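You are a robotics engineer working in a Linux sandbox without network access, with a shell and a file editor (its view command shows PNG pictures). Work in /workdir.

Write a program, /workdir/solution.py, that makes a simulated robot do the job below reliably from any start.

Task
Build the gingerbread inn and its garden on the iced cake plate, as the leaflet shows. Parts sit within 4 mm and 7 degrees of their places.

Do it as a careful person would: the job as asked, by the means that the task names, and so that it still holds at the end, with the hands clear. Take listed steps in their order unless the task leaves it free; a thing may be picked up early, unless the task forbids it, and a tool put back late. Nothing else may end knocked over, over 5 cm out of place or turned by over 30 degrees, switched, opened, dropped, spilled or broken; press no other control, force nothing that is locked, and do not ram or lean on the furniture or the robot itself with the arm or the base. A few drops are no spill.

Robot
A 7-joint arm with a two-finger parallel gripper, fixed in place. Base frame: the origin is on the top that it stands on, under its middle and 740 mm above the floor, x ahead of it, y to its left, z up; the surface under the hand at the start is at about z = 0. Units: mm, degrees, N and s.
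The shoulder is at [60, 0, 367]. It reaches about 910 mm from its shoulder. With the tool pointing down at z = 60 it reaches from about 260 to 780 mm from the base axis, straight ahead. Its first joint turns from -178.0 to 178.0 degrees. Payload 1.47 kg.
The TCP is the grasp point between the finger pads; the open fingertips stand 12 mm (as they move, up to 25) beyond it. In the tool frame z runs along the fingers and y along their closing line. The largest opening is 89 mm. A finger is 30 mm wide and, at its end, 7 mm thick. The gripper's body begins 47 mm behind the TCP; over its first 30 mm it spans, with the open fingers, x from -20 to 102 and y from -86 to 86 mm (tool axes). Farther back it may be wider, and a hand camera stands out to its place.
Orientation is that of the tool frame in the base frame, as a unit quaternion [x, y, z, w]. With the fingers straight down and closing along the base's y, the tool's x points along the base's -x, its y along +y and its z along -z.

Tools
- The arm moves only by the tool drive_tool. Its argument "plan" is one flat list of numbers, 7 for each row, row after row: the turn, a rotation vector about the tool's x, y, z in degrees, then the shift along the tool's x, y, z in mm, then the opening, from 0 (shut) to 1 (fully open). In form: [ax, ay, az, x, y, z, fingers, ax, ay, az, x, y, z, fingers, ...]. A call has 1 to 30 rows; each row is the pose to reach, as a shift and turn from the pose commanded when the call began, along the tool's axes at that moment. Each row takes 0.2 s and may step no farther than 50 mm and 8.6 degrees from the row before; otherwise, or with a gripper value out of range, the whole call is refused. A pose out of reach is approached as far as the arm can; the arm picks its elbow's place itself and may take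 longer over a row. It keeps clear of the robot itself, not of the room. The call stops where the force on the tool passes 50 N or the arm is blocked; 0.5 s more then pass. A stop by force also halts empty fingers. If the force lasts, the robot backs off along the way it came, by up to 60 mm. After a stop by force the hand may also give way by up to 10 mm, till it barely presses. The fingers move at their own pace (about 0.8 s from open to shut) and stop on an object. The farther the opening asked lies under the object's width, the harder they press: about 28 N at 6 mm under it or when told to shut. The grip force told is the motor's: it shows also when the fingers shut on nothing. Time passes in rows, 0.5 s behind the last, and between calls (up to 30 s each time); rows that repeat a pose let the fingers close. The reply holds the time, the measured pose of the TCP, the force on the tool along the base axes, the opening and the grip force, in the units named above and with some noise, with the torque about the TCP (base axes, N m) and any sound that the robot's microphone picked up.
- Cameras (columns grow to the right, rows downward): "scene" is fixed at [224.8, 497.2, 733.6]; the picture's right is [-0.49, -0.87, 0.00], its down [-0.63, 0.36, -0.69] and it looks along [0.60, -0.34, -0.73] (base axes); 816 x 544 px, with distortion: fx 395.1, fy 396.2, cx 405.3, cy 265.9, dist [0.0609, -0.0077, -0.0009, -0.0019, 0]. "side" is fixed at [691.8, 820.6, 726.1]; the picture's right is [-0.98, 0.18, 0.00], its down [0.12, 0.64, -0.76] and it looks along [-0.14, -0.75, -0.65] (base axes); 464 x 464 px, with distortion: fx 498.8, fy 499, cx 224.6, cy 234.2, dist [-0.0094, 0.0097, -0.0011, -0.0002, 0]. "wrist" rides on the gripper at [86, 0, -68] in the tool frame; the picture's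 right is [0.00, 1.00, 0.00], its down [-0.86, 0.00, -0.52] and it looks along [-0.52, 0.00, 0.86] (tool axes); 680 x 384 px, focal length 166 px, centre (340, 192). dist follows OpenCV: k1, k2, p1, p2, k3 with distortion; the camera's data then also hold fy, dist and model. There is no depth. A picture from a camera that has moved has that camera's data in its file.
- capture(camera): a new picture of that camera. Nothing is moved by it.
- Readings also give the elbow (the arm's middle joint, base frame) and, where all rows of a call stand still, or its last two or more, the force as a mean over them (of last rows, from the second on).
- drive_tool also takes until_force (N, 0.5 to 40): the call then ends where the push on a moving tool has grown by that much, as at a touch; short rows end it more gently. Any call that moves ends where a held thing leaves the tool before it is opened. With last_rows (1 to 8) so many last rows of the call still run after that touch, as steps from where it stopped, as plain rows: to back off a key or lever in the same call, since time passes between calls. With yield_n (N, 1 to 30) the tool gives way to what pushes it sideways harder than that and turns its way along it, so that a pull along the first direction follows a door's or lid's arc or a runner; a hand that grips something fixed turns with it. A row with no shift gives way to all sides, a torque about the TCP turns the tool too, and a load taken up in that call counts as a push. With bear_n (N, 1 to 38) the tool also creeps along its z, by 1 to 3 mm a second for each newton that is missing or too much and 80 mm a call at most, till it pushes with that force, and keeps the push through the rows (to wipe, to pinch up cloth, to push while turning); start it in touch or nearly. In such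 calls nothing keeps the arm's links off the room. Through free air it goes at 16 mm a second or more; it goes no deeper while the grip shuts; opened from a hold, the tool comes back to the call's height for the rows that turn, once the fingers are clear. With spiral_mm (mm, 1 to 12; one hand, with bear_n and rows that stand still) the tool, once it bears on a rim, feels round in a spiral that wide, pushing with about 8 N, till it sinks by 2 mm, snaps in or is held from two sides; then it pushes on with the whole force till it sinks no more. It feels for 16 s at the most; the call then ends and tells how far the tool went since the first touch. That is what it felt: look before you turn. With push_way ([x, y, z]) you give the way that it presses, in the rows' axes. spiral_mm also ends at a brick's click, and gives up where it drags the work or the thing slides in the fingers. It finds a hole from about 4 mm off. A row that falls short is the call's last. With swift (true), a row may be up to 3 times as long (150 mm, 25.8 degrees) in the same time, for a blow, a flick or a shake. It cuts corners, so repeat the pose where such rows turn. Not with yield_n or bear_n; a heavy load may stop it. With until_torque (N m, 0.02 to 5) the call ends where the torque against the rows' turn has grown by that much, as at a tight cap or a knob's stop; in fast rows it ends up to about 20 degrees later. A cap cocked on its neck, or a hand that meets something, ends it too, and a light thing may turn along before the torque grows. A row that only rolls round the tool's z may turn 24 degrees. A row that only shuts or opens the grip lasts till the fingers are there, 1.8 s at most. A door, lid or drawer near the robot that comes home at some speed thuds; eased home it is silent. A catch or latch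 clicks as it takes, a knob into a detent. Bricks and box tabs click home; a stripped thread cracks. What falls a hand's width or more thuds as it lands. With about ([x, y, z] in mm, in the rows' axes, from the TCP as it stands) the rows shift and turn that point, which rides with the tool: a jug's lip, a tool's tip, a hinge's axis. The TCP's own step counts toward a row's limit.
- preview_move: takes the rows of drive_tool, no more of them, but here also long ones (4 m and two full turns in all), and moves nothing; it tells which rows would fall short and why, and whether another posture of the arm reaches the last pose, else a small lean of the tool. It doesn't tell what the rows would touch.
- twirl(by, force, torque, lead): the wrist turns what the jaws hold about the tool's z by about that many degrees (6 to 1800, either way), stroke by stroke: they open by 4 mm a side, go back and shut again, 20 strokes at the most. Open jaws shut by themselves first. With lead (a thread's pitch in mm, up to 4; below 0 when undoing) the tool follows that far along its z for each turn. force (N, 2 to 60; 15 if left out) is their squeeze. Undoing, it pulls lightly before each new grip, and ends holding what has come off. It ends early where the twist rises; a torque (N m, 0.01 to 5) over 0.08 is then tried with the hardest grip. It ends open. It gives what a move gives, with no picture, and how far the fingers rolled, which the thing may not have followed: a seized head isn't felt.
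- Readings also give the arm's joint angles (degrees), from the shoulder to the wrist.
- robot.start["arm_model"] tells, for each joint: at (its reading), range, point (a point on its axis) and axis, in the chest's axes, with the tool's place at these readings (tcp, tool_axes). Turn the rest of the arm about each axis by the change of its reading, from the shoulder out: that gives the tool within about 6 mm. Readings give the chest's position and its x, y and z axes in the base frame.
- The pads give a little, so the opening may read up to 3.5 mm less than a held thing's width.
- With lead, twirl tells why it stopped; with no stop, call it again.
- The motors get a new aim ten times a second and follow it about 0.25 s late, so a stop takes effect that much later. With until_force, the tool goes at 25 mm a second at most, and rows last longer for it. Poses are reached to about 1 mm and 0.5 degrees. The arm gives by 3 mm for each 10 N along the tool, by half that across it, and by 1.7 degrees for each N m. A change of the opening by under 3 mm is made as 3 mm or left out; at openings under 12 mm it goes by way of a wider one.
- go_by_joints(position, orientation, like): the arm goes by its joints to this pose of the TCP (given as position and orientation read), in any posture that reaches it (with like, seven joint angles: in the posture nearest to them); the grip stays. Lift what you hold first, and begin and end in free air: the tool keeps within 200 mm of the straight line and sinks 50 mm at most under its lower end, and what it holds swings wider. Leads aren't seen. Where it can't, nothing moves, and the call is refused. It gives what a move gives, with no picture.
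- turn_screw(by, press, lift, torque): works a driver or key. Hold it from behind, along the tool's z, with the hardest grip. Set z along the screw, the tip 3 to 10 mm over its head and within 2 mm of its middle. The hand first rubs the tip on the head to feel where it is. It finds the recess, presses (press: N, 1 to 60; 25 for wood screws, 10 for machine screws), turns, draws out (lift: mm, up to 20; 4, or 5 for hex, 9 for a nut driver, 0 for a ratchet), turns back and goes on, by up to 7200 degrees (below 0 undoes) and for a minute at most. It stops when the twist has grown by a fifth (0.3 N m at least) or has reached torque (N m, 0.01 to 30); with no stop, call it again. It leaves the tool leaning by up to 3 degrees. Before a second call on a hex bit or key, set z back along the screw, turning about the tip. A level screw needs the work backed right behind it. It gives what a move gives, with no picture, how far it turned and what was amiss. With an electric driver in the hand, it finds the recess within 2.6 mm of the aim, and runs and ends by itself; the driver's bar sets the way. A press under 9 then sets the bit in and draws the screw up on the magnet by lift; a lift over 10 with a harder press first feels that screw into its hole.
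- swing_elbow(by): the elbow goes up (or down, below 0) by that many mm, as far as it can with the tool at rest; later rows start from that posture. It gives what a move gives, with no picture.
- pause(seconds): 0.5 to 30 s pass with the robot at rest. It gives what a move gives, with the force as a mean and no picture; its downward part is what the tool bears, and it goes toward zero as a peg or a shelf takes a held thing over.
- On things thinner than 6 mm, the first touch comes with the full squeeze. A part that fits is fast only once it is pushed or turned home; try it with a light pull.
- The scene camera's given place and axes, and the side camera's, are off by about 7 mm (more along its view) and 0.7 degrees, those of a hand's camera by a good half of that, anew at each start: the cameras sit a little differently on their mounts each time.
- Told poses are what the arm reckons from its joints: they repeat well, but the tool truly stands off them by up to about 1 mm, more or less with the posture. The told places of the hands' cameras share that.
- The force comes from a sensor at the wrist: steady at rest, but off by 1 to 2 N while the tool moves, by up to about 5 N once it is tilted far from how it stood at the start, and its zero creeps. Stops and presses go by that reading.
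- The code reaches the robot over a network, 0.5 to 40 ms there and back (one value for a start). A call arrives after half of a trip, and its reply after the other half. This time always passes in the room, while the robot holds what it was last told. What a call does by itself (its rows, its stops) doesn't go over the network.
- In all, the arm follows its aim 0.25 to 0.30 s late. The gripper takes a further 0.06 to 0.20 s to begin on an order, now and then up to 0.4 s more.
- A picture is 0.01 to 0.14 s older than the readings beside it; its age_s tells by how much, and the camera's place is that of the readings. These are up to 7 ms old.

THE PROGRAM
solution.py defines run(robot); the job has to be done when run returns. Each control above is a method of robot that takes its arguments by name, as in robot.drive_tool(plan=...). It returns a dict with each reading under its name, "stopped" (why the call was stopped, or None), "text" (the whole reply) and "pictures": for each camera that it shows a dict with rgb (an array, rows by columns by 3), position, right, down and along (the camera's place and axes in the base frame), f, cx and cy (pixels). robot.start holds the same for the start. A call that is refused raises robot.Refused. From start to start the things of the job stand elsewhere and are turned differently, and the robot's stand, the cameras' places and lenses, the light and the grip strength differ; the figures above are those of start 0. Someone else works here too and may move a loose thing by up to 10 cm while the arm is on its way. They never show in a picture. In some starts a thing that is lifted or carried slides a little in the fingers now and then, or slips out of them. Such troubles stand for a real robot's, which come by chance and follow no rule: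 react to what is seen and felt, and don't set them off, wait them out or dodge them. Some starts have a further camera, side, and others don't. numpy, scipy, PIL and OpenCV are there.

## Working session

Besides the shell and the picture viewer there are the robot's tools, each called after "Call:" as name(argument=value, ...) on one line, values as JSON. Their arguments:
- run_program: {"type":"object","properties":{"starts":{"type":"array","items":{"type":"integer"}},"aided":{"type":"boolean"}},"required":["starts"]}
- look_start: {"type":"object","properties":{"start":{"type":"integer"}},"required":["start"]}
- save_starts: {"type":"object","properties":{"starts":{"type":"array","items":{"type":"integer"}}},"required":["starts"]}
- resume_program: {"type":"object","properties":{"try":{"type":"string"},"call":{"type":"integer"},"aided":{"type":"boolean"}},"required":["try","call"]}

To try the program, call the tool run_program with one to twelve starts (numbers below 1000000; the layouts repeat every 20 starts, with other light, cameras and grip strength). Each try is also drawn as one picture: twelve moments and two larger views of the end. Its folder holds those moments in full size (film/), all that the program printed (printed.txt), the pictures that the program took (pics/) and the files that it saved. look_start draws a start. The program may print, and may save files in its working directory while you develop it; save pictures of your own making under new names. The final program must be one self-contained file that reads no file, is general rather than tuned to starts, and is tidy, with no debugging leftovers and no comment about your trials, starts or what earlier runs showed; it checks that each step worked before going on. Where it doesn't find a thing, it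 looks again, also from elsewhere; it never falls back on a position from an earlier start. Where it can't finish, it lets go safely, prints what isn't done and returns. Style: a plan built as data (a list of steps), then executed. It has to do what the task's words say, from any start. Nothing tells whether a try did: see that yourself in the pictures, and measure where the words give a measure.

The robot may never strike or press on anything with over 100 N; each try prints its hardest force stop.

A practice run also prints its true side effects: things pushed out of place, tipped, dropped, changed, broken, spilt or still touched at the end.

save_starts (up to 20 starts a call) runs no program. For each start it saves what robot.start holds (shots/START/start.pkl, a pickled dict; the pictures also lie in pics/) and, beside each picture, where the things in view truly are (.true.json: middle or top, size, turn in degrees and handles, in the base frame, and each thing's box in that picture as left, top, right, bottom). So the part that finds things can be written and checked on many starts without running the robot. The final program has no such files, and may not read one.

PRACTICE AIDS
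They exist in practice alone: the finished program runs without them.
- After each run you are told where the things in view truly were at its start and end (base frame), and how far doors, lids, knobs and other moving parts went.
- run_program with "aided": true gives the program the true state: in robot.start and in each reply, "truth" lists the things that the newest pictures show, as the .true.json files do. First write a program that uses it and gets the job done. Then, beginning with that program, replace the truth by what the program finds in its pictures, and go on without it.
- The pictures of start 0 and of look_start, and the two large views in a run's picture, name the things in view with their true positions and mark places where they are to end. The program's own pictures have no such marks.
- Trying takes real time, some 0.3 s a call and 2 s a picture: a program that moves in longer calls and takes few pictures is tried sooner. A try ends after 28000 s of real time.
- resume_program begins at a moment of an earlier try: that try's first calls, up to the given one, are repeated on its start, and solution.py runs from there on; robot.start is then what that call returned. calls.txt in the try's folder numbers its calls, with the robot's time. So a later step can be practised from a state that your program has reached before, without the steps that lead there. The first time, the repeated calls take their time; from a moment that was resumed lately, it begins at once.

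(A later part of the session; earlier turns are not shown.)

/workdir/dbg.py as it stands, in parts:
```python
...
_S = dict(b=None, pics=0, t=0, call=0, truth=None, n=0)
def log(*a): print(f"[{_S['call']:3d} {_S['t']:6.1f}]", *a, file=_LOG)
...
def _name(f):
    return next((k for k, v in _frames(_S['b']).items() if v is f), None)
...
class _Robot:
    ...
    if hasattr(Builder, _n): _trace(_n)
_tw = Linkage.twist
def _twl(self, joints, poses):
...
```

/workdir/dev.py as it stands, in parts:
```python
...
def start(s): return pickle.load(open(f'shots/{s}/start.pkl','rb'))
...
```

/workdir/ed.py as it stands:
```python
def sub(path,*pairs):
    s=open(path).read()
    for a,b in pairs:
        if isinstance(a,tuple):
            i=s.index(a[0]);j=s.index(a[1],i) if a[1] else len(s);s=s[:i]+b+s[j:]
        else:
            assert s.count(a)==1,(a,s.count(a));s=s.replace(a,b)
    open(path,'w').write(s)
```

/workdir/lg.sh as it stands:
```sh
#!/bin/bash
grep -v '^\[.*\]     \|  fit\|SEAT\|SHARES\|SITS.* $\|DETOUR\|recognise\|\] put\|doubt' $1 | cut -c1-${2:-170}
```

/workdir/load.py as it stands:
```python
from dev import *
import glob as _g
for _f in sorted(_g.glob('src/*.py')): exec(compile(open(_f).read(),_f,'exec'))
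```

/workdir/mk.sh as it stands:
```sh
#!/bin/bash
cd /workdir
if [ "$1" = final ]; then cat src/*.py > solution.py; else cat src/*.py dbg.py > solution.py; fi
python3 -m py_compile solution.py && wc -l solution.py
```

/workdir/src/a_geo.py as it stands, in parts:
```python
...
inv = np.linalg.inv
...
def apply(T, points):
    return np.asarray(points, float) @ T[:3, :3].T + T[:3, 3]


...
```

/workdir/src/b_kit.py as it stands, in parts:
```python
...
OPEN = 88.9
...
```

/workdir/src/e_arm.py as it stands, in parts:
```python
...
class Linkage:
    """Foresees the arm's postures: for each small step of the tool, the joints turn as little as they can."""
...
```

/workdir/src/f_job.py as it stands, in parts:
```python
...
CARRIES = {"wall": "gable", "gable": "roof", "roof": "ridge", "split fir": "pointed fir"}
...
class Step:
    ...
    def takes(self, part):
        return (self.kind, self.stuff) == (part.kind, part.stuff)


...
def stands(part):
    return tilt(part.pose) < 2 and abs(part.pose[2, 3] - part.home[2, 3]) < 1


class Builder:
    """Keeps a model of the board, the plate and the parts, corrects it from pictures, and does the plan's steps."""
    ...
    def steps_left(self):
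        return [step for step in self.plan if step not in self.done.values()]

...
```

View /workdir/v/a.png

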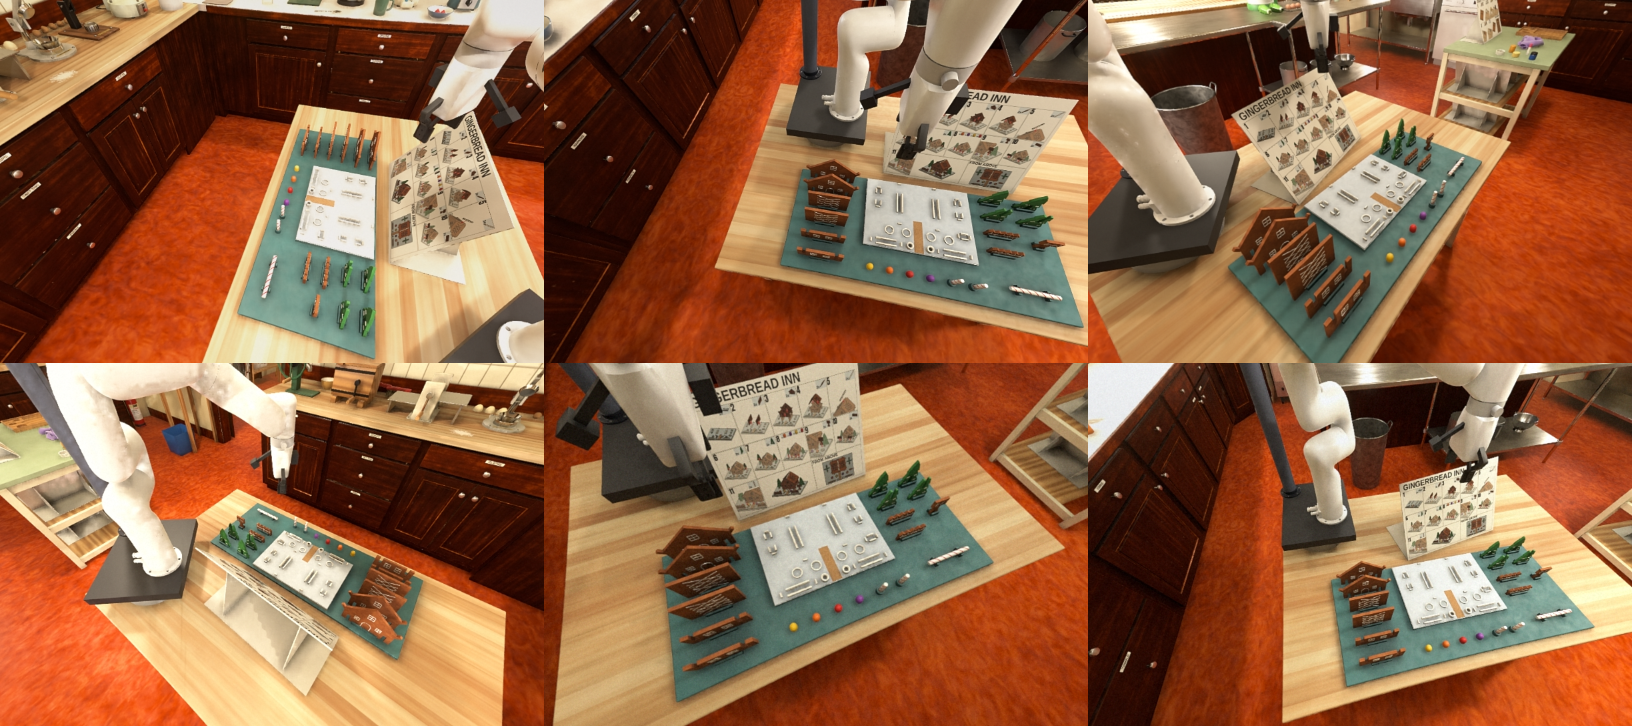

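```bash
cd /workdir && cat > inj.py <<'EOF'

# ==== practice only: let parts fall on purpose, and go on past steps that can't be done
REPEATS = 4
_I = dict(rng=None, row=None, seen=set())
_PROB = dict(wall=.12, gable=.12, roof=.1)
_pk = Builder.pick
def _pki(self, part, grip):
    _I['rng'] = _I['rng'] or np.random.default_rng(int(abs(sum(self.arm.robot.start['pictures']['scene']['position'])) * 1000))
    _I['row'] = int(_I['rng'].integers(3, 19)) if part not in _I['seen'] and _I['rng'].random() < _PROB.get(part.kind, 0.25) else None
    _I['seen'].add(part); return _pk(self, part, grip)
Builder.pick = _pki
_ga = _Robot.__getattr__
def _gai(self, name):
    f = _ga(self, name)
    def call(**k):
        b = _S['b']
        if name == 'drive_tool' and b.held and _I['row'] is not None:
            rows = np.reshape(k['plan'], (-1, 7)).copy(); n = _I['row']
            if n < len(rows):
                _I['row'] = None; shut = rows[0, 6]; rows[n:, 6] += 9 / OPEN; log("INJECT", _name(b.held), n)
                f(**dict(k, plan=rows[:n + 3].ravel().tolist()))
                return dict(f(plan=[0, 0, 0, 0, 0, 0, shut] * 2), stopped="dropped", gripper_force=0.0)
            _I['row'] -= len(rows)
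        return f(**k)
    return call
_Robot.__getattr__ = _gai
_ex, _su, _GIVEN = Builder.execute, Builder.stand_up, set()
Builder.stand_up = lambda self, part: part not in _GIVEN and _su(self, part)
def _exi(self):
    for _ in range(6):
        _ex(self)
        if not self.steps_left(): break
        step = self.steps_left()[0]; log("GIVEUP", step.kind); print("GIVEUP", step.kind); kinds, k = [], step.kind
        while k in CARRIES: k = CARRIES[k]; kinds.append(k)
        self.plan = [s for s in self.plan if s is not step and (s.kind not in kinds or s in self.done.values())]
        _GIVEN.update(p for p in self.parts if step.takes(p) and not stands(p) and p not in self.done)
Builder.execute = _exi
EOF
python3 - <<'EOF'
from ed import sub
sub('dbg.py',('_tw = Linkage.twist','''_se = Builder.search
def _sel(self, part):
    _se(self, part); T = inv(self.board.pose) @ part.pose
    log("FOUND" if part not in self.astray else "MISSED", _name(part), apply(T, part.middle), f"up {T[2, :3].round(2).tolist()}")
Builder.search = _sel
_tw = Linkage.twist'''))
sub('mk.sh',('else cat src/*.py dbg.py >','else cat src/*.py dbg.py $1 >'))
EOF
./mk.sh inj.py; export OMP_NUM_THREADS=1; (python3 fake.py 2 blind | tail -12 | cut -c1-150) 2>&1; ./mk.sh; (python3 fake.py 0 blind topple:2 slide:9| tail | cut -c1-150; ./lg.sh /tmp/fk0/log.txt | grep -A1 stand_up | grep pick | head) > /tmp/o1 2>&1 & timeout 500 python3 fake.py 3 slip:3 move:6 topple:13 | tail | cut -c1-150; wait; cat /tmp/o1
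```

```text
1904 solution.py
With 3 of 20 parts in place: the gable has left the fingers.
With 15 of 20 parts in place: the sign has left the fingers.
2 t 838 left 0 margin [ 93  39 115   2  65  81   2] J6 14 elbow 379 step 15 {} [4, 4, 9, 9, 4, 2, 5, 4, 2, 4, 5, 4, 11, 4, 2, 3, 3, 6, 5, 4]
1867 solution.py
EVENT slip gable
With 2 of 20 parts in place: the gable has left the fingers.
EVENT move gable
EVENT topple pointed fir
With 10 of 20 parts in place: the pointed fir has left the fingers.
With 10 of 20 parts in place: a part isn't where it was.
3 t 1044 left 0 margin [ 62  45 119   9  81  72  43] J6 3 elbow 409 step 13 {} [2, 4, 2, 6, 2, 3, 6, 6, 8, 3]
EVENT topple wall
With 1 of 20 parts in place: the wall has left the fingers.
EVENT slide roof
0 t 770 left 0 margin [109  29 125  15  58  79  17] J6 4 elbow 335 step 14 {} [6, 6, 4, 4, 2, 10, 4, 11]
[ 58  138.2] pick wall#1 c144 w60 tool[-84.3  37.1 -37.1  28.6  22.4  30. ] lean 48->42 to [ -57.   -76.3  -57.   195.3 -161.7   79. ]
[ 81  189.4] pick wall#1 c22 w8.0 tool[ 0.  44.3  0.  37.   0.  59.9] lean 46->44 to [   0.    0.    0. -280. -166.   14.]
```

```bash
cd /workdir && ./mk.sh inj.py
```

```text
1904 solution.py
```

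Call:
run_program(starts=[0,1,2,3,4,5,6,7], aided=true)

```text
start 0: the program ran to its end; ended at 2383 s after 903 calls; force stops 0; side effects: none; picture: runs/022_start0/film.png
truly, at the start (base frame, mm): iced cake plate middle [559.0, 43.0, 29.0], turned 135.0 degrees; gingerbread side wall middle [838.0, -76.0, 44.0], turned 135.0 degrees; gingerbread gable middle [689.0, -222.0, 77.0], turned 135.0 degrees; gingerbread roof middle [764.0, -149.0, 62.0], turned 135.0 degrees; split fir biscuit middle [372.0, 174.0, 52.0], turned 135.0 degrees; pointed fir biscuit middle [335.0, 138.0, 60.0], turned 135.0 degrees; gingerbread fence middle [402.0, 218.0, 32.0], turned 135.0 degrees; gingerbread side wall middle [875.0, -40.0, 44.0], turned 135.0 degrees; gingerbread gable middle [727.0, -186.0, 77.0], turned 135.0 degrees; gingerbread roof middle [801.0, -113.0, 62.0], turned 135.0 degrees; split fir biscuit middle [302.0, 246.0, 52.0], turned 135.0 degrees; pointed fir biscuit middle [265.0, 209.0, 60.0], turned 135.0 degrees; gingerbread fence middle [439.0, 254.0, 32.0], turned 135.0 degrees; gingerbread sign middle [342.0, 299.0, 45.0], turned 135.0 degrees; short peppermint stick middle [621.0, 223.0, 44.0], turned 135.0 degrees; short peppermint stick middle [582.0, 262.0, 44.0], turned 135.0 degrees
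truly, at the end (base frame, mm): iced cake plate middle [559.0, 43.0, 29.0], turned 135.0 degrees; gingerbread side wall middle [573.0, -20.0, 60.0], turned 45.0 degrees; gingerbread gable middle [565.0, 50.0, 93.0], turned 136.0 degrees; gingerbread roof middle [513.0, 55.0, 126.0], turned -134.0 degrees; split fir biscuit middle [612.0, -76.0, 68.0], turned 45.0 degrees; pointed fir biscuit middle [612.0, -77.0, 76.0], turned 134.0 degrees; gingerbread fence middle [561.0, 178.0, 48.0], turned 134.0 degrees; gingerbread side wall middle [495.0, 57.0, 60.0], turned 45.0 degrees; gingerbread gable middle [502.0, -14.0, 93.0], turned 135.0 degrees; gingerbread roof middle [562.0, -11.0, 126.0], turned -134.0 degrees; split fir biscuit middle [441.0, 98.0, 68.0], turned -135.0 degrees; pointed fir biscuit middle [440.0, 98.0, 76.0], turned -46.0 degrees; gingerbread fence middle [695.0, 42.0, 48.0], turned -46.0 degrees; gingerbread sign middle [497.0, 162.0, 61.0], turned -45.0 degrees; short peppermint stick middle [647.0, 90.0, 60.0], turned 163.0 degrees; short peppermint stick middle [608.0, 130.0, 60.0], turned -96.0 degrees
With 7 of 20 parts in place: the split fir has left the fingers.
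With 9 of 20 parts in place: the pointed fir has left the fingers.
With 12 of 20 parts in place: the fingers didn't close on the purple gumdrop.
With 13 of 20 parts in place: the yellow gumdrop has left the fingers.
With 12 of 20 parts in place: the ridge has left its place.
With 12 of 20 parts in place: no ridge stood where the fingers could take it.
With 12 of 20 parts in place: no ridge stood where the fingers could take it.
With 12 of 20 parts in place: no ridge stood where the fingers could take it.
With 12 of 20 parts in place: no ridge stood where the fingers could take it.
GIVEUP ridge
With 15 of 19 parts in place: the fence has left the fingers.
With 18 of 19 parts in place: the stick has left the fingers.

start 1: the program ran to its end; ended at 1577 s after 643 calls; force stops 0; side effects: none; picture: runs/022_start1/film.png
truly, at the start (base frame, mm): iced cake plate middle [249.0, 438.0, 29.0], turned 96.0 degrees; gingerbread side wall middle [392.0, 171.0, 44.0], turned 96.0 degrees; gingerbread gable middle [185.0, 150.0, 77.0], turned 96.0 degrees; gingerbread roof middle [289.0, 161.0, 62.0], turned 96.0 degrees; split fir biscuit middle [186.0, 658.0, 52.0], turned 96.0 degrees; pointed fir biscuit middle [134.0, 653.0, 60.0], turned 96.0 degrees; gingerbread fence middle [237.0, 673.0, 32.0], turned 96.0 degrees; gingerbread side wall middle [444.0, 177.0, 44.0], turned 96.0 degrees; gingerbread gable middle [237.0, 156.0, 77.0], turned 96.0 degrees; gingerbread roof middle [341.0, 166.0, 62.0], turned 96.0 degrees; split fir biscuit middle [176.0, 758.0, 52.0], turned 96.0 degrees; pointed fir biscuit middle [124.0, 752.0, 60.0], turned 96.0 degrees; gingerbread fence middle [288.0, 679.0, 32.0], turned 96.0 degrees; gingerbread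 sign middle [240.0, 774.0, 45.0], turned 96.0 degrees; short peppermint stick middle [410.0, 540.0, 44.0], turned 96.0 degrees; short peppermint stick middle [404.0, 595.0, 44.0], turned 96.0 degrees
truly, at the end (base frame, mm): iced cake plate middle [249.0, 438.0, 29.0], turned 96.0 degrees; gingerbread side wall middle [220.0, 380.0, 60.0], turned 6.0 degrees; gingerbread gable middle [174.0, 156.0, 76.0], turned 96.0 degrees; gingerbread roof middle [289.0, 161.0, 62.0], turned 96.0 degrees; split fir biscuit middle [217.0, 312.0, 68.0], turned -174.0 degrees; pointed fir biscuit middle [193.0, 556.0, 76.0], turned 96.0 degrees; gingerbread fence middle [335.0, 543.0, 48.0], turned 96.0 degrees; gingerbread side wall middle [209.0, 489.0, 60.0], turned -174.0 degrees; gingerbread gable middle [169.0, 430.0, 93.0], turned 96.0 degrees; gingerbread roof middle [341.0, 166.0, 62.0], turned 96.0 degrees; split fir biscuit middle [192.0, 555.0, 68.0], turned 6.0 degrees; pointed fir biscuit middle [218.0, 311.0, 76.0], turned 96.0 degrees; gingerbread fence middle [354.0, 353.0, 48.0], turned -84.0 degrees; gingerbread sign middle [276.0, 570.0, 61.0], turned 96.0 degrees; short peppermint stick middle [347.0, 420.0, 60.0], turned 96.0 degrees; short peppermint stick middle [342.0, 476.0, 60.0], turned 96.0 degrees
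With 3 of 20 parts in place: the gable has left the fingers.
With 3 of 20 parts in place: the fingers met something.
With 3 of 20 parts in place: the fingers met something.
With 3 of 20 parts in place: the fingers met something.
With 3 of 20 parts in place: the fingers met something.
GIVEUP gable
With 3 of 16 parts in place: the split fir has left the fingers.
With 7 of 16 parts in place: the orange gumdrop has left the fingers.
With 8 of 16 parts in place: the purple gumdrop has left the fingers.
With 9 of 16 parts in place: a part isn't where it was.
With 12 of 16 parts in place: the fence has left the fingers.

start 2: the program ran to its end; ended at 884 s after 433 calls; force stops 0; side effects: none; picture: runs/022_start2/film.png
truly, at the start (base frame, mm): iced cake plate middle [360.0, 350.0, 29.0], turned 91.0 degrees; gingerbread side wall middle [480.0, 72.0, 44.0], turned 91.0 degrees; gingerbread gable middle [272.0, 68.0, 77.0], turned 91.0 degrees; gingerbread roof middle [376.0, 70.0, 62.0], turned 91.0 degrees; split fir biscuit middle [316.0, 574.0, 52.0], turned 91.0 degrees; pointed fir biscuit middle [264.0, 573.0, 60.0], turned 91.0 degrees; gingerbread fence middle [367.0, 585.0, 32.0], turned 91.0 degrees; gingerbread side wall middle [532.0, 72.0, 44.0], turned 91.0 degrees; gingerbread gable middle [324.0, 69.0, 77.0], turned 91.0 degrees; gingerbread roof middle [428.0, 71.0, 62.0], turned 91.0 degrees; split fir biscuit middle [314.0, 674.0, 52.0], turned 91.0 degrees; pointed fir biscuit middle [262.0, 673.0, 60.0], turned 91.0 degrees; gingerbread fence middle [419.0, 586.0, 32.0], turned 91.0 degrees; gingerbread sign middle [380.0, 685.0, 45.0], turned 91.0 degrees; short peppermint stick middle [529.0, 437.0, 44.0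], turned 91.0 degrees; short peppermint stick middle [528.0, 492.0, 44.0], turned 91.0 degrees
truly, at the end (base frame, mm): iced cake plate middle [360.0, 350.0, 29.0], turned 91.0 degrees; gingerbread side wall middle [327.0, 294.0, 60.0], turned 1.0 degrees; gingerbread gable middle [371.0, 349.0, 93.0], turned 91.0 degrees; gingerbread roof middle [326.0, 308.0, 126.0], turned 1.0 degrees; split fir biscuit middle [318.0, 227.0, 68.0], turned 1.0 degrees; pointed fir biscuit middle [314.0, 471.0, 76.0], turned 91.0 degrees; gingerbread fence middle [455.0, 446.0, 48.0], turned 91.0 degrees; gingerbread side wall middle [325.0, 404.0, 60.0], turned 1.0 degrees; gingerbread gable middle [281.0, 348.0, 93.0], turned 91.0 degrees; gingerbread roof middle [324.0, 389.0, 126.0], turned -179.0 degrees; split fir biscuit middle [314.0, 471.0, 68.0], turned 1.0 degrees; pointed fir biscuit middle [318.0, 226.0, 76.0], turned 91.0 degrees; gingerbread fence middle [458.0, 256.0, 48.0], turned 91.0 degrees; gingerbread sign middle [399.0, 478.0, 61.0], turned 91.0 degrees; short peppermint stick middle [457.0, 324.0, 60.0], turned 91.0 degrees; short peppermint stick middle [455.0, 379.0, 60.0], turned 120.0 degrees
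With 3 of 20 parts in place: the gable has left the fingers.
With 15 of 20 parts in place: the sign has left the fingers.

start 3: the program ran to its end; ended at 3780 s after 1386 calls; force stops 0; side effects: none; picture: runs/022_start3/film.png
truly, at the start (base frame, mm): iced cake plate middle [325.0, -348.0, 29.0], turned 0.0 degrees; gingerbread side wall middle [45.0, -460.0, 44.0], turned 0.0 degrees; gingerbread gable middle [46.0, -252.0, 77.0], turned 0.0 degrees; gingerbread roof middle [45.0, -356.0, 62.0], turned 0.0 degrees; split fir biscuit middle [551.0, -308.0, 52.0], turned 0.0 degrees; pointed fir biscuit middle [551.0, -256.0, 60.0], turned 0.0 degrees; gingerbread fence middle [560.0, -360.0, 32.0], turned 0.0 degrees; gingerbread side wall middle [44.0, -512.0, 44.0], turned 0.0 degrees; gingerbread gable middle [46.0, -304.0, 77.0], turned 0.0 degrees; gingerbread roof middle [45.0, -408.0, 62.0], turned 0.0 degrees; split fir biscuit middle [651.0, -309.0, 52.0], turned 0.0 degrees; pointed fir biscuit middle [651.0, -257.0, 60.0], turned 0.0 degrees; gingerbread fence middle [560.0, -412.0, 32.0], turned 0.0 degrees; gingerbread sign middle [660.0, -375.0, 45.0], turned 0.0 degrees; short peppermint stick middle [409.0, -518.0, 44.0], turned 0.0 degrees; short peppermint stick middle [464.0, -519.0, 44.0], turned 0.0 degrees
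truly, at the end (base frame, mm): iced cake plate middle [325.0, -348.0, 29.0], turned 0.0 degrees; gingerbread side wall middle [271.0, -311.0, 60.0], turned -90.0 degrees; gingerbread gable middle [325.0, -358.0, 93.0], turned 179.0 degrees; gingerbread roof middle [285.0, -313.0, 126.0], turned -91.0 degrees; split fir biscuit middle [203.0, -301.0, 68.0], turned -90.0 degrees; pointed fir biscuit middle [203.0, -300.0, 76.0], turned 4.0 degrees; gingerbread fence middle [420.0, -444.0, 48.0], turned 0.0 degrees; gingerbread side wall middle [381.0, -313.0, 60.0], turned -91.0 degrees; gingerbread gable middle [326.0, -267.0, 93.0], turned -1.0 degrees; gingerbread roof middle [366.0, -313.0, 126.0], turned 89.0 degrees; split fir biscuit middle [447.0, -303.0, 68.0], turned 89.0 degrees; pointed fir biscuit middle [520.0, -307.0, 38.0], turned 177.0 degrees; gingerbread fence middle [229.0, -442.0, 48.0], turned 0.0 degrees; gingerbread sign middle [453.0, -388.0, 61.0], turned -1.0 degrees; short peppermint stick middle [297.0, -443.0, 60.0], turned 30.0 degrees; short peppermint stick middle [352.0, -443.0, 60.0], turned 75.0 degrees
With 8 of 20 parts in place: the split fir has left the fingers.
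With 10 of 20 parts in place: the pointed fir has left the fingers.
With 10 of 20 parts in place: no pointed fir stood where the fingers could take it.
With 10 of 20 parts in place: no pointed fir stood where the fingers could take it.
With 10 of 20 parts in place: no pointed fir stood where the fingers could take it.
With 10 of 20 parts in place: no pointed fir stood where the fingers could take it.
GIVEUP pointed fir
With 11 of 19 parts in place: the purple gumdrop has left the fingers.
With 11 of 19 parts in place: no gumdrop stood where the fingers could take it.
With 11 of 19 parts in place: a part isn't where it was.
With 10 of 19 parts in place: the ridge has left its place.
With 9 of 19 parts in place: the roof has left its place.
With 8 of 19 parts in place: the roof has left its place.
With 10 of 19 parts in place: no ridge stood where the fingers could take it.
With 9 of 19 parts in place: the split fir has left its place.
With 9 of 19 parts in place: no ridge stood where the fingers could take it.
With 9 of 19 parts in place: no ridge stood where the fingers could take it.
With 9 of 19 parts in place: no ridge stood where the fingers could take it.
With 9 of 19 parts in place: no ridge stood where the fingers could take it.
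GIVEUP ridge
With 12 of 18 parts in place: the red gumdrop has left the fingers.
With 15 of 18 parts in place: the fence has left the fingers.

start 4: the program ran to its end; ended at 1793 s after 712 calls; force stops 0; side effects: none; picture: runs/022_start4/film.png
truly, at the start (base frame, mm): iced cake plate middle [423.0, -309.0, 29.0], turned -7.0 degrees; gingerbread side wall middle [132.0, -390.0, 44.0], turned -7.0 degrees; gingerbread gable middle [156.0, -184.0, 77.0], turned -7.0 degrees; gingerbread roof middle [144.0, -287.0, 62.0], turned -7.0 degrees; split fir biscuit middle [652.0, -295.0, 52.0], turned -7.0 degrees; pointed fir biscuit middle [658.0, -243.0, 60.0], turned -7.0 degrees; gingerbread fence middle [655.0, -348.0, 32.0], turned -7.0 degrees; gingerbread side wall middle [126.0, -442.0, 44.0], turned -7.0 degrees; gingerbread gable middle [150.0, -236.0, 77.0], turned -7.0 degrees; gingerbread roof middle [138.0, -339.0, 62.0], turned -7.0 degrees; split fir biscuit middle [751.0, -307.0, 52.0], turned -7.0 degrees; pointed fir biscuit middle [757.0, -255.0, 60.0], turned -7.0 degrees; gingerbread fence middle [649.0, -399.0, 32.0], turned -7.0 degrees; gingerbread sign middle [753.0, -374.0, 45.0], turned -7.0 degrees; short peppermint stick middle [488.0, -488.0, 44.0], turned -7.0 degrees; short peppermint stick middle [542.0, -495.0, 44.0], turned -7.0 degrees
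truly, at the end (base frame, mm): iced cake plate middle [423.0, -309.0, 29.0], turned -7.0 degrees; gingerbread side wall middle [373.0, -267.0, 60.0], turned -98.0 degrees; gingerbread gable middle [421.0, -319.0, 93.0], turned -7.0 degrees; gingerbread roof middle [143.0, -287.0, 62.0], turned -7.0 degrees; split fir biscuit middle [692.0, -335.0, 30.0], turned -113.0 degrees; pointed fir biscuit middle [658.0, -243.0, 60.0], turned -7.0 degrees; gingerbread fence middle [506.0, -416.0, 48.0], turned 173.0 degrees; gingerbread side wall middle [482.0, -281.0, 60.0], turned -98.0 degrees; gingerbread gable middle [433.0, -230.0, 93.0], turned -7.0 degrees; gingerbread roof middle [468.0, -276.0, 126.0], turned -98.0 degrees; split fir biscuit middle [307.0, -250.0, 68.0], turned -96.0 degrees; pointed fir biscuit middle [757.0, -255.0, 60.0], turned -7.0 degrees; gingerbread fence middle [317.0, -393.0, 48.0], turned -7.0 degrees; gingerbread sign middle [546.0, -364.0, 61.0], turned -7.0 degrees; short peppermint stick middle [384.0, -401.0, 60.0], turned -7.0 degrees; short peppermint stick middle [440.0, -407.0, 60.0], turned 23.0 degrees
With 3 of 20 parts in place: the gable has left the fingers.
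With 7 of 20 parts in place: the split fir has left the fingers.
With 7 of 20 parts in place: the split fir has left the fingers.
With 8 of 20 parts in place: no split fir stood where the fingers could take it.
With 8 of 20 parts in place: no split fir stood where the fingers could take it.
With 8 of 20 parts in place: no split fir stood where the fingers could take it.
With 8 of 20 parts in place: no split fir stood where the fingers could take it.
GIVEUP split fir
With 8 of 17 parts in place: the orange gumdrop has left the fingers.
With 8 of 17 parts in place: the fingers met something.
With 7 of 17 parts in place: the ridge has left its place.
With 6 of 17 parts in place: the roof has left its place.
With 6 of 17 parts in place: a move was cut short.
With 6 of 17 parts in place: a move was cut short.
With 6 of 17 parts in place: a move was cut short.
With 6 of 17 parts in place: a move was cut short.
GIVEUP roof
With 6 of 15 parts in place: a move was cut short.
With 6 of 15 parts in place: a move was cut short.
With 6 of 15 parts in place: a move was cut short.
With 6 of 15 parts in place: a move was cut short.
GIVEUP gumdrop
With 6 of 14 parts in place: a move was cut short.
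With 6 of 14 parts in place: a move was cut short.
With 10 of 14 parts in place: a part isn't where it was.
With 10 of 14 parts in place: the fence has left the fingers.

start 5: the program ran to its end; ended at 1407 s after 605 calls; force stops 0; side effects: none; picture: runs/022_start5/film.png
truly, at the start (base frame, mm): iced cake plate middle [579.0, 84.0, 29.0], turned 140.0 degrees; gingerbread side wall middle [867.0, -10.0, 44.0], turned 140.0 degrees; gingerbread gable middle [733.0, -169.0, 77.0], turned 140.0 degrees; gingerbread roof middle [800.0, -89.0, 62.0], turned 140.0 degrees; split fir biscuit middle [381.0, 198.0, 52.0], turned 140.0 degrees; pointed fir biscuit middle [347.0, 158.0, 60.0], turned 140.0 degrees; gingerbread fence middle [407.0, 244.0, 32.0], turned 140.0 degrees; gingerbread side wall middle [901.0, 30.0, 44.0], turned 140.0 degrees; gingerbread gable middle [766.0, -129.0, 77.0], turned 140.0 degrees; gingerbread roof middle [833.0, -50.0, 62.0], turned 140.0 degrees; split fir biscuit middle [305.0, 263.0, 52.0], turned 140.0 degrees; pointed fir biscuit middle [271.0, 223.0, 60.0], turned 140.0 degrees; gingerbread fence middle [441.0, 284.0, 32.0], turned 140.0 degrees; gingerbread sign middle [340.0, 319.0, 45.0], turned 140.0 degrees; short peppermint stick middle [624.0, 268.0, 44.0], turned 140.0 degrees; short peppermint stick middle [582.0, 304.0, 44.0], turned 140.0 degrees
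truly, at the end (base frame, mm): iced cake plate middle [579.0, 84.0, 29.0], turned 140.0 degrees; gingerbread side wall middle [599.0, 21.0, 60.0], turned 50.0 degrees; gingerbread gable middle [587.0, 91.0, 93.0], turned 140.0 degrees; gingerbread roof middle [526.0, 82.0, 126.0], turned -130.0 degrees; split fir biscuit middle [644.0, -30.0, 68.0], turned -130.0 degrees; pointed fir biscuit middle [644.0, -30.0, 76.0], turned -40.0 degrees; gingerbread fence middle [569.0, 218.0, 48.0], turned 140.0 degrees; gingerbread side wall middle [515.0, 92.0, 60.0], turned 50.0 degrees; gingerbread gable middle [528.0, 22.0, 93.0], turned 140.0 degrees; gingerbread roof middle [588.0, 30.0, 126.0], turned -130.0 degrees; split fir biscuit middle [457.0, 128.0, 68.0], turned -130.0 degrees; pointed fir biscuit middle [457.0, 128.0, 76.0], turned 140.0 degrees; gingerbread fence middle [715.0, 95.0, 48.0], turned 140.0 degrees; gingerbread sign middle [507.0, 197.0, 61.0], turned -40.0 degrees; short peppermint stick middle [663.0, 138.0, 60.0], turned -176.0 degrees; short peppermint stick middle [620.0, 175.0, 60.0], turned -128.0 degrees
With 1 of 20 parts in place: the wall has left the fingers.
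With 5 of 20 parts in place: a part isn't where it was.
With 14 of 20 parts in place: the red gumdrop has left the fingers.
With 14 of 20 parts in place: no gumdrop stood where the fingers could take it.
With 14 of 20 parts in place: no gumdrop stood where the fingers could take it.
With 14 of 20 parts in place: no gumdrop stood where the fingers could take it.
With 14 of 20 parts in place: no gumdrop stood where the fingers could take it.
GIVEUP gumdrop
With 18 of 19 parts in place: the stick has left the fingers.

start 6: the program ran to its end; ended at 3777 s after 1358 calls; force stops 0; side effects: none; picture: runs/022_start6/film.png
truly, at the start (base frame, mm): iced cake plate middle [523.0, 28.0, 29.0], turned 40.0 degrees; gingerbread side wall middle [384.0, -241.0, 44.0], turned 40.0 degrees; gingerbread gable middle [249.0, -82.0, 77.0], turned 40.0 degrees; gingerbread roof middle [316.0, -162.0, 62.0], turned 40.0 degrees; split fir biscuit middle [667.0, 205.0, 52.0], turned 40.0 degrees; pointed fir biscuit middle [634.0, 245.0, 60.0], turned 40.0 degrees; gingerbread fence middle [709.0, 172.0, 32.0], turned 40.0 degrees; gingerbread side wall middle [418.0, -280.0, 44.0], turned 40.0 degrees; gingerbread gable middle [283.0, -122.0, 77.0], turned 40.0 degrees; gingerbread roof middle [350.0, -201.0, 62.0], turned 40.0 degrees; split fir biscuit middle [743.0, 270.0, 52.0], turned 40.0 degrees; pointed fir biscuit middle [710.0, 310.0, 60.0], turned 40.0 degrees; gingerbread fence middle [742.0, 133.0, 32.0], turned 40.0 degrees; gingerbread sign middle [794.0, 226.0, 45.0], turned 40.0 degrees; short peppermint stick middle [697.0, -46.0, 44.0], turned 40.0 degrees; short peppermint stick middle [739.0, -10.0, 44.0], turned 40.0 degrees
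truly, at the end (base frame, mm): iced cake plate middle [523.0, 28.0, 29.0], turned 40.0 degrees; gingerbread side wall middle [457.0, 20.0, 60.0], turned -50.0 degrees; gingerbread gable middle [528.0, 20.0, 93.0], turned 40.0 degrees; gingerbread roof middle [573.0, -53.0, 47.0], turned 90.0 degrees; split fir biscuit middle [401.0, -17.0, 68.0], turned -50.0 degrees; pointed fir biscuit middle [400.0, -17.0, 76.0], turned 40.0 degrees; gingerbread fence middle [658.0, 17.0, 48.0], turned 41.0 degrees; gingerbread side wall middle [542.0, 90.0, 60.0], turned -50.0 degrees; gingerbread gable middle [470.0, 89.0, 93.0], turned 40.0 degrees; gingerbread roof middle [529.0, 82.0, 126.0], turned -50.0 degrees; split fir biscuit middle [587.0, 142.0, 68.0], turned -50.0 degrees; pointed fir biscuit middle [586.0, 142.0, 76.0], turned 40.0 degrees; gingerbread fence middle [742.0, 132.0, 32.0], turned 40.0 degrees; gingerbread sign middle [647.0, 81.0, 61.0], turned 40.0 degrees; short peppermint stick middle [697.0, -47.0, 44.0], turned -173.0 degrees; short peppermint stick middle [739.0, -10.0, 44.0], turned 40.0 degrees
With 0 of 20 parts in place: the wall has left the fingers.
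With 11 of 20 parts in place: the orange gumdrop has left the fingers.
With 11 of 20 parts in place: a part isn't where it was.
With 10 of 20 parts in place: the ridge has left its place.
With 9 of 20 parts in place: the roof has left its place.
With 9 of 20 parts in place: no roof stood where the fingers could take it.
With 9 of 20 parts in place: no roof stood where the fingers could take it.
With 9 of 20 parts in place: no roof stood where the fingers could take it.
With 9 of 20 parts in place: no roof stood where the fingers could take it.
GIVEUP roof
With 10 of 18 parts in place: the purple gumdrop has left the fingers.
With 10 of 18 parts in place: no gumdrop stood where the fingers could take it.
With 10 of 18 parts in place: no gumdrop stood where the fingers could take it.
With 10 of 18 parts in place: no gumdrop stood where the fingers could take it.
With 10 of 18 parts in place: no gumdrop stood where the fingers could take it.
GIVEUP gumdrop
With 10 of 17 parts in place: the yellow gumdrop has left the fingers.
With 10 of 17 parts in place: no gumdrop stood where the fingers could take it.
With 10 of 17 parts in place: no gumdrop stood where the fingers could take it.
With 10 of 17 parts in place: no gumdrop stood where the fingers could take it.
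With 10 of 17 parts in place: no gumdrop stood where the fingers could take it.
GIVEUP gumdrop
With 10 of 16 parts in place: a part isn't where it was.
With 12 of 16 parts in place: the fence didn't go home.
With 12 of 16 parts in place: the fence didn't go home.
With 12 of 16 parts in place: the fence didn't go home.
With 12 of 16 parts in place: the fence didn't go home.
GIVEUP fence
With 12 of 15 parts in place: the fence has left the fingers.
With 13 of 15 parts in place: the stick didn't go home.
With 13 of 15 parts in place: the stick didn't go home.
With 13 of 15 parts in place: the stick didn't go home.
With 13 of 15 parts in place: the stick didn't go home.
GIVEUP stick
With 13 of 14 parts in place: the stick didn't go home.
With 13 of 14 parts in place: the stick didn't go home.
With 13 of 14 parts in place: the stick didn't go home.
With 13 of 14 parts in place: the stick didn't go home.
GIVEUP stick

start 7: the program ran to its end; ended at 2108 s after 907 calls; force stops 0; side effects: none; picture: runs/022_start7/film.png
truly, at the start (base frame, mm): iced cake plate middle [510.0, 36.0, 29.0], turned 48.0 degrees; gingerbread side wall middle [407.0, -249.0, 44.0], turned 48.0 degrees; gingerbread gable middle [253.0, -109.0, 77.0], turned 48.0 degrees; gingerbread roof middle [330.0, -179.0, 62.0], turned 48.0 degrees; split fir biscuit middle [631.0, 230.0, 52.0], turned 48.0 degrees; pointed fir biscuit middle [592.0, 265.0, 60.0], turned 48.0 degrees; gingerbread fence middle [676.0, 202.0, 32.0], turned 48.0 degrees; gingerbread side wall middle [446.0, -284.0, 44.0], turned 48.0 degrees; gingerbread gable middle [292.0, -144.0, 77.0], turned 48.0 degrees; gingerbread roof middle [369.0, -214.0, 62.0], turned 48.0 degrees; split fir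 biscuit middle [698.0, 304.0, 52.0], turned 48.0 degrees; pointed fir biscuit middle [660.0, 339.0, 60.0], turned 48.0 degrees; gingerbread fence middle [715.0, 168.0, 32.0], turned 48.0 degrees; gingerbread sign middle [754.0, 267.0, 45.0], turned 48.0 degrees; short peppermint stick middle [693.0, -15.0, 44.0], turned 48.0 degrees; short peppermint stick middle [730.0, 25.0, 44.0], turned 48.0 degrees
truly, at the end (base frame, mm): iced cake plate middle [510.0, 36.0, 29.0], turned 48.0 degrees; gingerbread side wall middle [447.0, 18.0, 60.0], turned -43.0 degrees; gingerbread gable middle [518.0, 29.0, 93.0], turned -132.0 degrees; gingerbread roof middle [466.0, 21.0, 126.0], turned -42.0 degrees; split fir biscuit middle [395.0, -24.0, 68.0], turned -42.0 degrees; pointed fir biscuit middle [558.0, 156.0, 76.0], turned 48.0 degrees; gingerbread fence middle [646.0, 42.0, 48.0], turned 47.0 degrees; gingerbread side wall middle [521.0, 100.0, 60.0], turned -43.0 degrees; gingerbread gable middle [451.0, 90.0, 93.0], turned 48.0 degrees; gingerbread roof middle [512.0, 89.0, 126.0], turned -42.0 degrees; split fir biscuit middle [558.0, 157.0, 68.0], turned -42.0 degrees; pointed fir biscuit middle [395.0, -24.0, 76.0], turned 48.0 degrees; gingerbread fence middle [517.0, -99.0, 48.0], turned 48.0 degrees; gingerbread sign middle [625.0, 104.0, 61.0], turned 48.0 degrees; short peppermint stick middle [563.0, -49.0, 60.0], turned 48.0 degrees; short peppermint stick middle [600.0, -7.0, 60.0], turned 78.0 degrees
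With 4 of 20 parts in place: the roof didn't go home.
With 4 of 20 parts in place: the roof didn't go home.
With 4 of 20 parts in place: the roof has left the fingers.
With 9 of 20 parts in place: the pointed fir has left the fingers.
With 10 of 20 parts in place: a part isn't where it was.
With 10 of 20 parts in place: no pointed fir stood where the fingers could take it.
With 11 of 20 parts in place: the orange gumdrop has left the fingers.
With 13 of 20 parts in place: the yellow gumdrop has left the fingers.
With 15 of 20 parts in place: the sign has left the fingers.
With 17 of 20 parts in place: the fence has left the fingers.
With 17 of 20 parts in place: the ridge has left its place.
```

```bash
cd /workdir; for d in runs/022_start*; do echo $d; grep 'SITS .* 3 .*NO!' $d/log.txt | cut -c1-5,19- | sed 's/share //;s/ NO!//' | head -14 | tr '\n' ';'; echo; done; cat rp.py | head -50
```

```text
runs/022_start0
[155 gable 3 1.00 hits 2/2 off 0.5 0.3;[262 gable 3 1.00 hits 5/9 off 0.3 0.4;[359 gable 3 1.00 hits 6/8 off 0.8 0.7;[406 ridge 3 0.03 hits 16/161 off 2.4 1.4;[412 ridge 3 0.05 hits 76/288 off 4.9 1.0;[463 gable 3 0.55 hits 7/10 off 0.6 0.5;[523 gable 3 0.70 hits 4/4 off 1.3 0.9;[582 gable 3 0.35 hits 5/9 off 0.4 0.3;[642 gable 3 0.39 hits 5/10 off 0.4 0.3;[700 gable 3 0.47 hits 4/8 off 0.8 0.8;[781 gable 3 0.60 hits 4/6 off 0.2 0.3;[863 gable 3 0.40 hits 4/9 off 0.5 0.5;[896 gable 3 0.88 hits 3/3 off 1.3 1.2;
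runs/022_start1
[515 purple gumdrop 3 1.00 hits 2/2 off 0.1 0.0;
runs/022_start2
[333 gable 3 1.00 hits 4/4 off 0.4 0.2;[426 gable 3 1.00 hits 4/4 off 0.1 0.0;
runs/022_start3
[175 gable 3 1.00 hits 2/2 off 0.8 0.5;[258 gable 3 1.00 hits 3/3 off 1.6 0.8;[272 gable 3 1.00 hits 0/2 off 1.1 0.7;[285 gable 3 1.00 hits 1/1 off 1.5 0.9;[299 gable 3 1.00 hits 2/2 off 1.3 0.9;[314 gable 3 1.00 hits 4/4 off 1.6 0.7;[366 gable 3 1.00 hits 0/0 off 1.0 0.7;[422 gable 3 0.64 hits 6/6 off 1.3 0.8;[488 ridge 3 0.16 hits 38/238 off 2.8 1.2;[494 ridge 3 0.07 hits 13/186 off 2.1 1.6;[554 roof 3 0.64 hits 13/87 off 1.0 0.4;[560 roof 3 0.54 hits 17/187 off 2.2 1.1;[579 roof 3 0.81 hits 13/104 off 0.9 1.0;[585 roof 3 0.81 hits 33/215 off 1.3 1.2;
runs/022_start4
[237 gable 3 1.00 hits 6/6 off 0.5 0.5;[276 gable 3 1.00 hits 5/5 off 0.8 0.4;[288 gable 3 1.00 hits 7/7 off 0.8 0.5;[302 gable 3 0.70 hits 7/7 off 0.6 0.3;[338 gable 3 1.00 hits 5/5 off 0.5 0.3;[367 ridge 3 0.11 hits 37/205 off 2.4 0.4;[373 ridge 3 0.06 hits 15/259 off 1.8 0.6;[392 roof 3 0.56 hits 11/141 off 1.6 1.0;[398 roof 3 0.54 hits 15/202 off 2.1 1.3;
runs/022_start5
[413 gable 3 1.00 hits 3/6 off 0.9 0.3;[427 gable 3 1.00 hits 4/4 off 2.0 0.7;[440 gable 3 1.00 hits 2/4 off 1.3 0.4;[453 gable 3 0.67 hits 4/6 off 1.1 0.3;[467 gable 3 1.00 hits 5/6 off 0.9 0.4;[565 gable 3 0.73 hits 6/7 off 1.0 0.2;[598 gable 3 1.00 hits 3/4 off 1.2 0.4;
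runs/022_start6
[262 gable 3 1.00 hits 4/4 off 0.8 0.5;[317 ridge 3 0.16 hits 25/266 off 1.3 0.6;[323 ridge 3 0.06 hits 21/271 off 2.5 0.5;[353 roof 3 0.63 hits 33/118 off 0.8 1.6;[359 roof 3 0.53 hits 12/226 off 2.4 0.6;
runs/022_start7
[437 gable 3 1.00 hits 6/7 off 0.3 0.3;[491 gable 3 1.00 hits 5/5 off 0.2 0.3;[548 gable 3 0.93 hits 7/9 off 0.6 0.7;[726 gable 3 1.00 hits 5/5 off 0.3 0.5;[789 ridge 3 0.02 hits 13/195 off 0.7 1.6;[795 ridge 3 0.04 hits 24/297 off 1.3 1.0;[814 gable 3 0.55 hits 7/9 off 0.4 0.2;[900 gable 3 1.00 hits 3/3 off 0.4 0.2;
from load import *
import sys
class FakeRobot:
    Refused=KeyError
    def __init__(s): s.start=start(0)
def frames(b): return dict(board=b.board, plate=b.plate, mount=b.arm.mount, hand=b.arm.hand, **{f"{p.name}#{i}": p for i, p in enumerate(b.parts)})
class Run:
    def __init__(s,name):
        s.dir=sorted(glob.glob(f'runs/{name}*'))[0];s.adj=pickle.load(open(s.dir+'/adj.pkl','rb')) if os.path.exists(s.dir+'/adj.pkl') else []
        calls=[int(l.split()[0]) for l in open(s.dir+'/calls.txt') if 'capture' in l]
        pics=[p for p in sorted(glob.glob(s.dir+'/pics/*.png'),key=lambda p:int(os.path.basename(p).split('_')[0])) if not os.path.basename(p).startswith('000')]
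        s.pics=dict(zip(calls,pics));s.b=Builder(FakeRobot());s.F=frames(s.b)
    def set(s,state):
        for k,(L,par) in state.items(): s.F[k].local=L.copy();s.F[k].parent=s.F[par] if par else None
    def view(s,call,cam='wrist',opening=OPEN):
        return View(loadpic(s.pics[call] if call else s.dir+f'/pics/000_{cam}.png'),s.b.arm.mount if cam=='wrist' else None,opening)
    def load(s,n,when='after'):
        a=s.adj[n];s.set(a[when]);V=[]
        for (call,cam,op,car),car2 in zip(a['views'],a['carriers']):
            v=s.view(call,cam,op);v.carrier.local=(car if when=='before' else car2).copy();V.append(v)
        return V
def overlay(v,B,k=2,gain=1.0,reach=2,crop=None,hand=True):
    B=B+v.hand;dr=v.draw(B);im=cv2.resize(np.clip(v.rgb*gain,0,255).astype(np.uint8),None,fx=k,fy=k,interpolation=cv2.INTER_CUBIC)
    for i in np.unique(dr[0][dr[0]>=0]):
        b=B[i]
        if b.name=='table' or b.stuff=='other' or (b.name=='hand' and not hand):continue
        e=Edges.__new__(Edges);e.view=v;e.body=b
        if e.lay_out(B,i,dr,True,3.):
            for u in e.uv: cv2.circle(im,(int((u[0]+.5)*k),int((u[1]+.5)*k)),k//4,(255,0,255) if b.stuff in('icing','mint','red') else (0,255,255),-1)
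    if crop: im=im[crop[1]*k:crop[3]*k,crop[0]*k:crop[2]*k]
    return im
if __name__=='__main__':
    R=Run(sys.argv[1]);ims=[]
    for n in sys.argv[2:]:
        for v in R.load(int(n)): ims.append(overlay(v,R.b.bodies(),crop=(100,0,580,330)))
    save(grid(ims,2))
```

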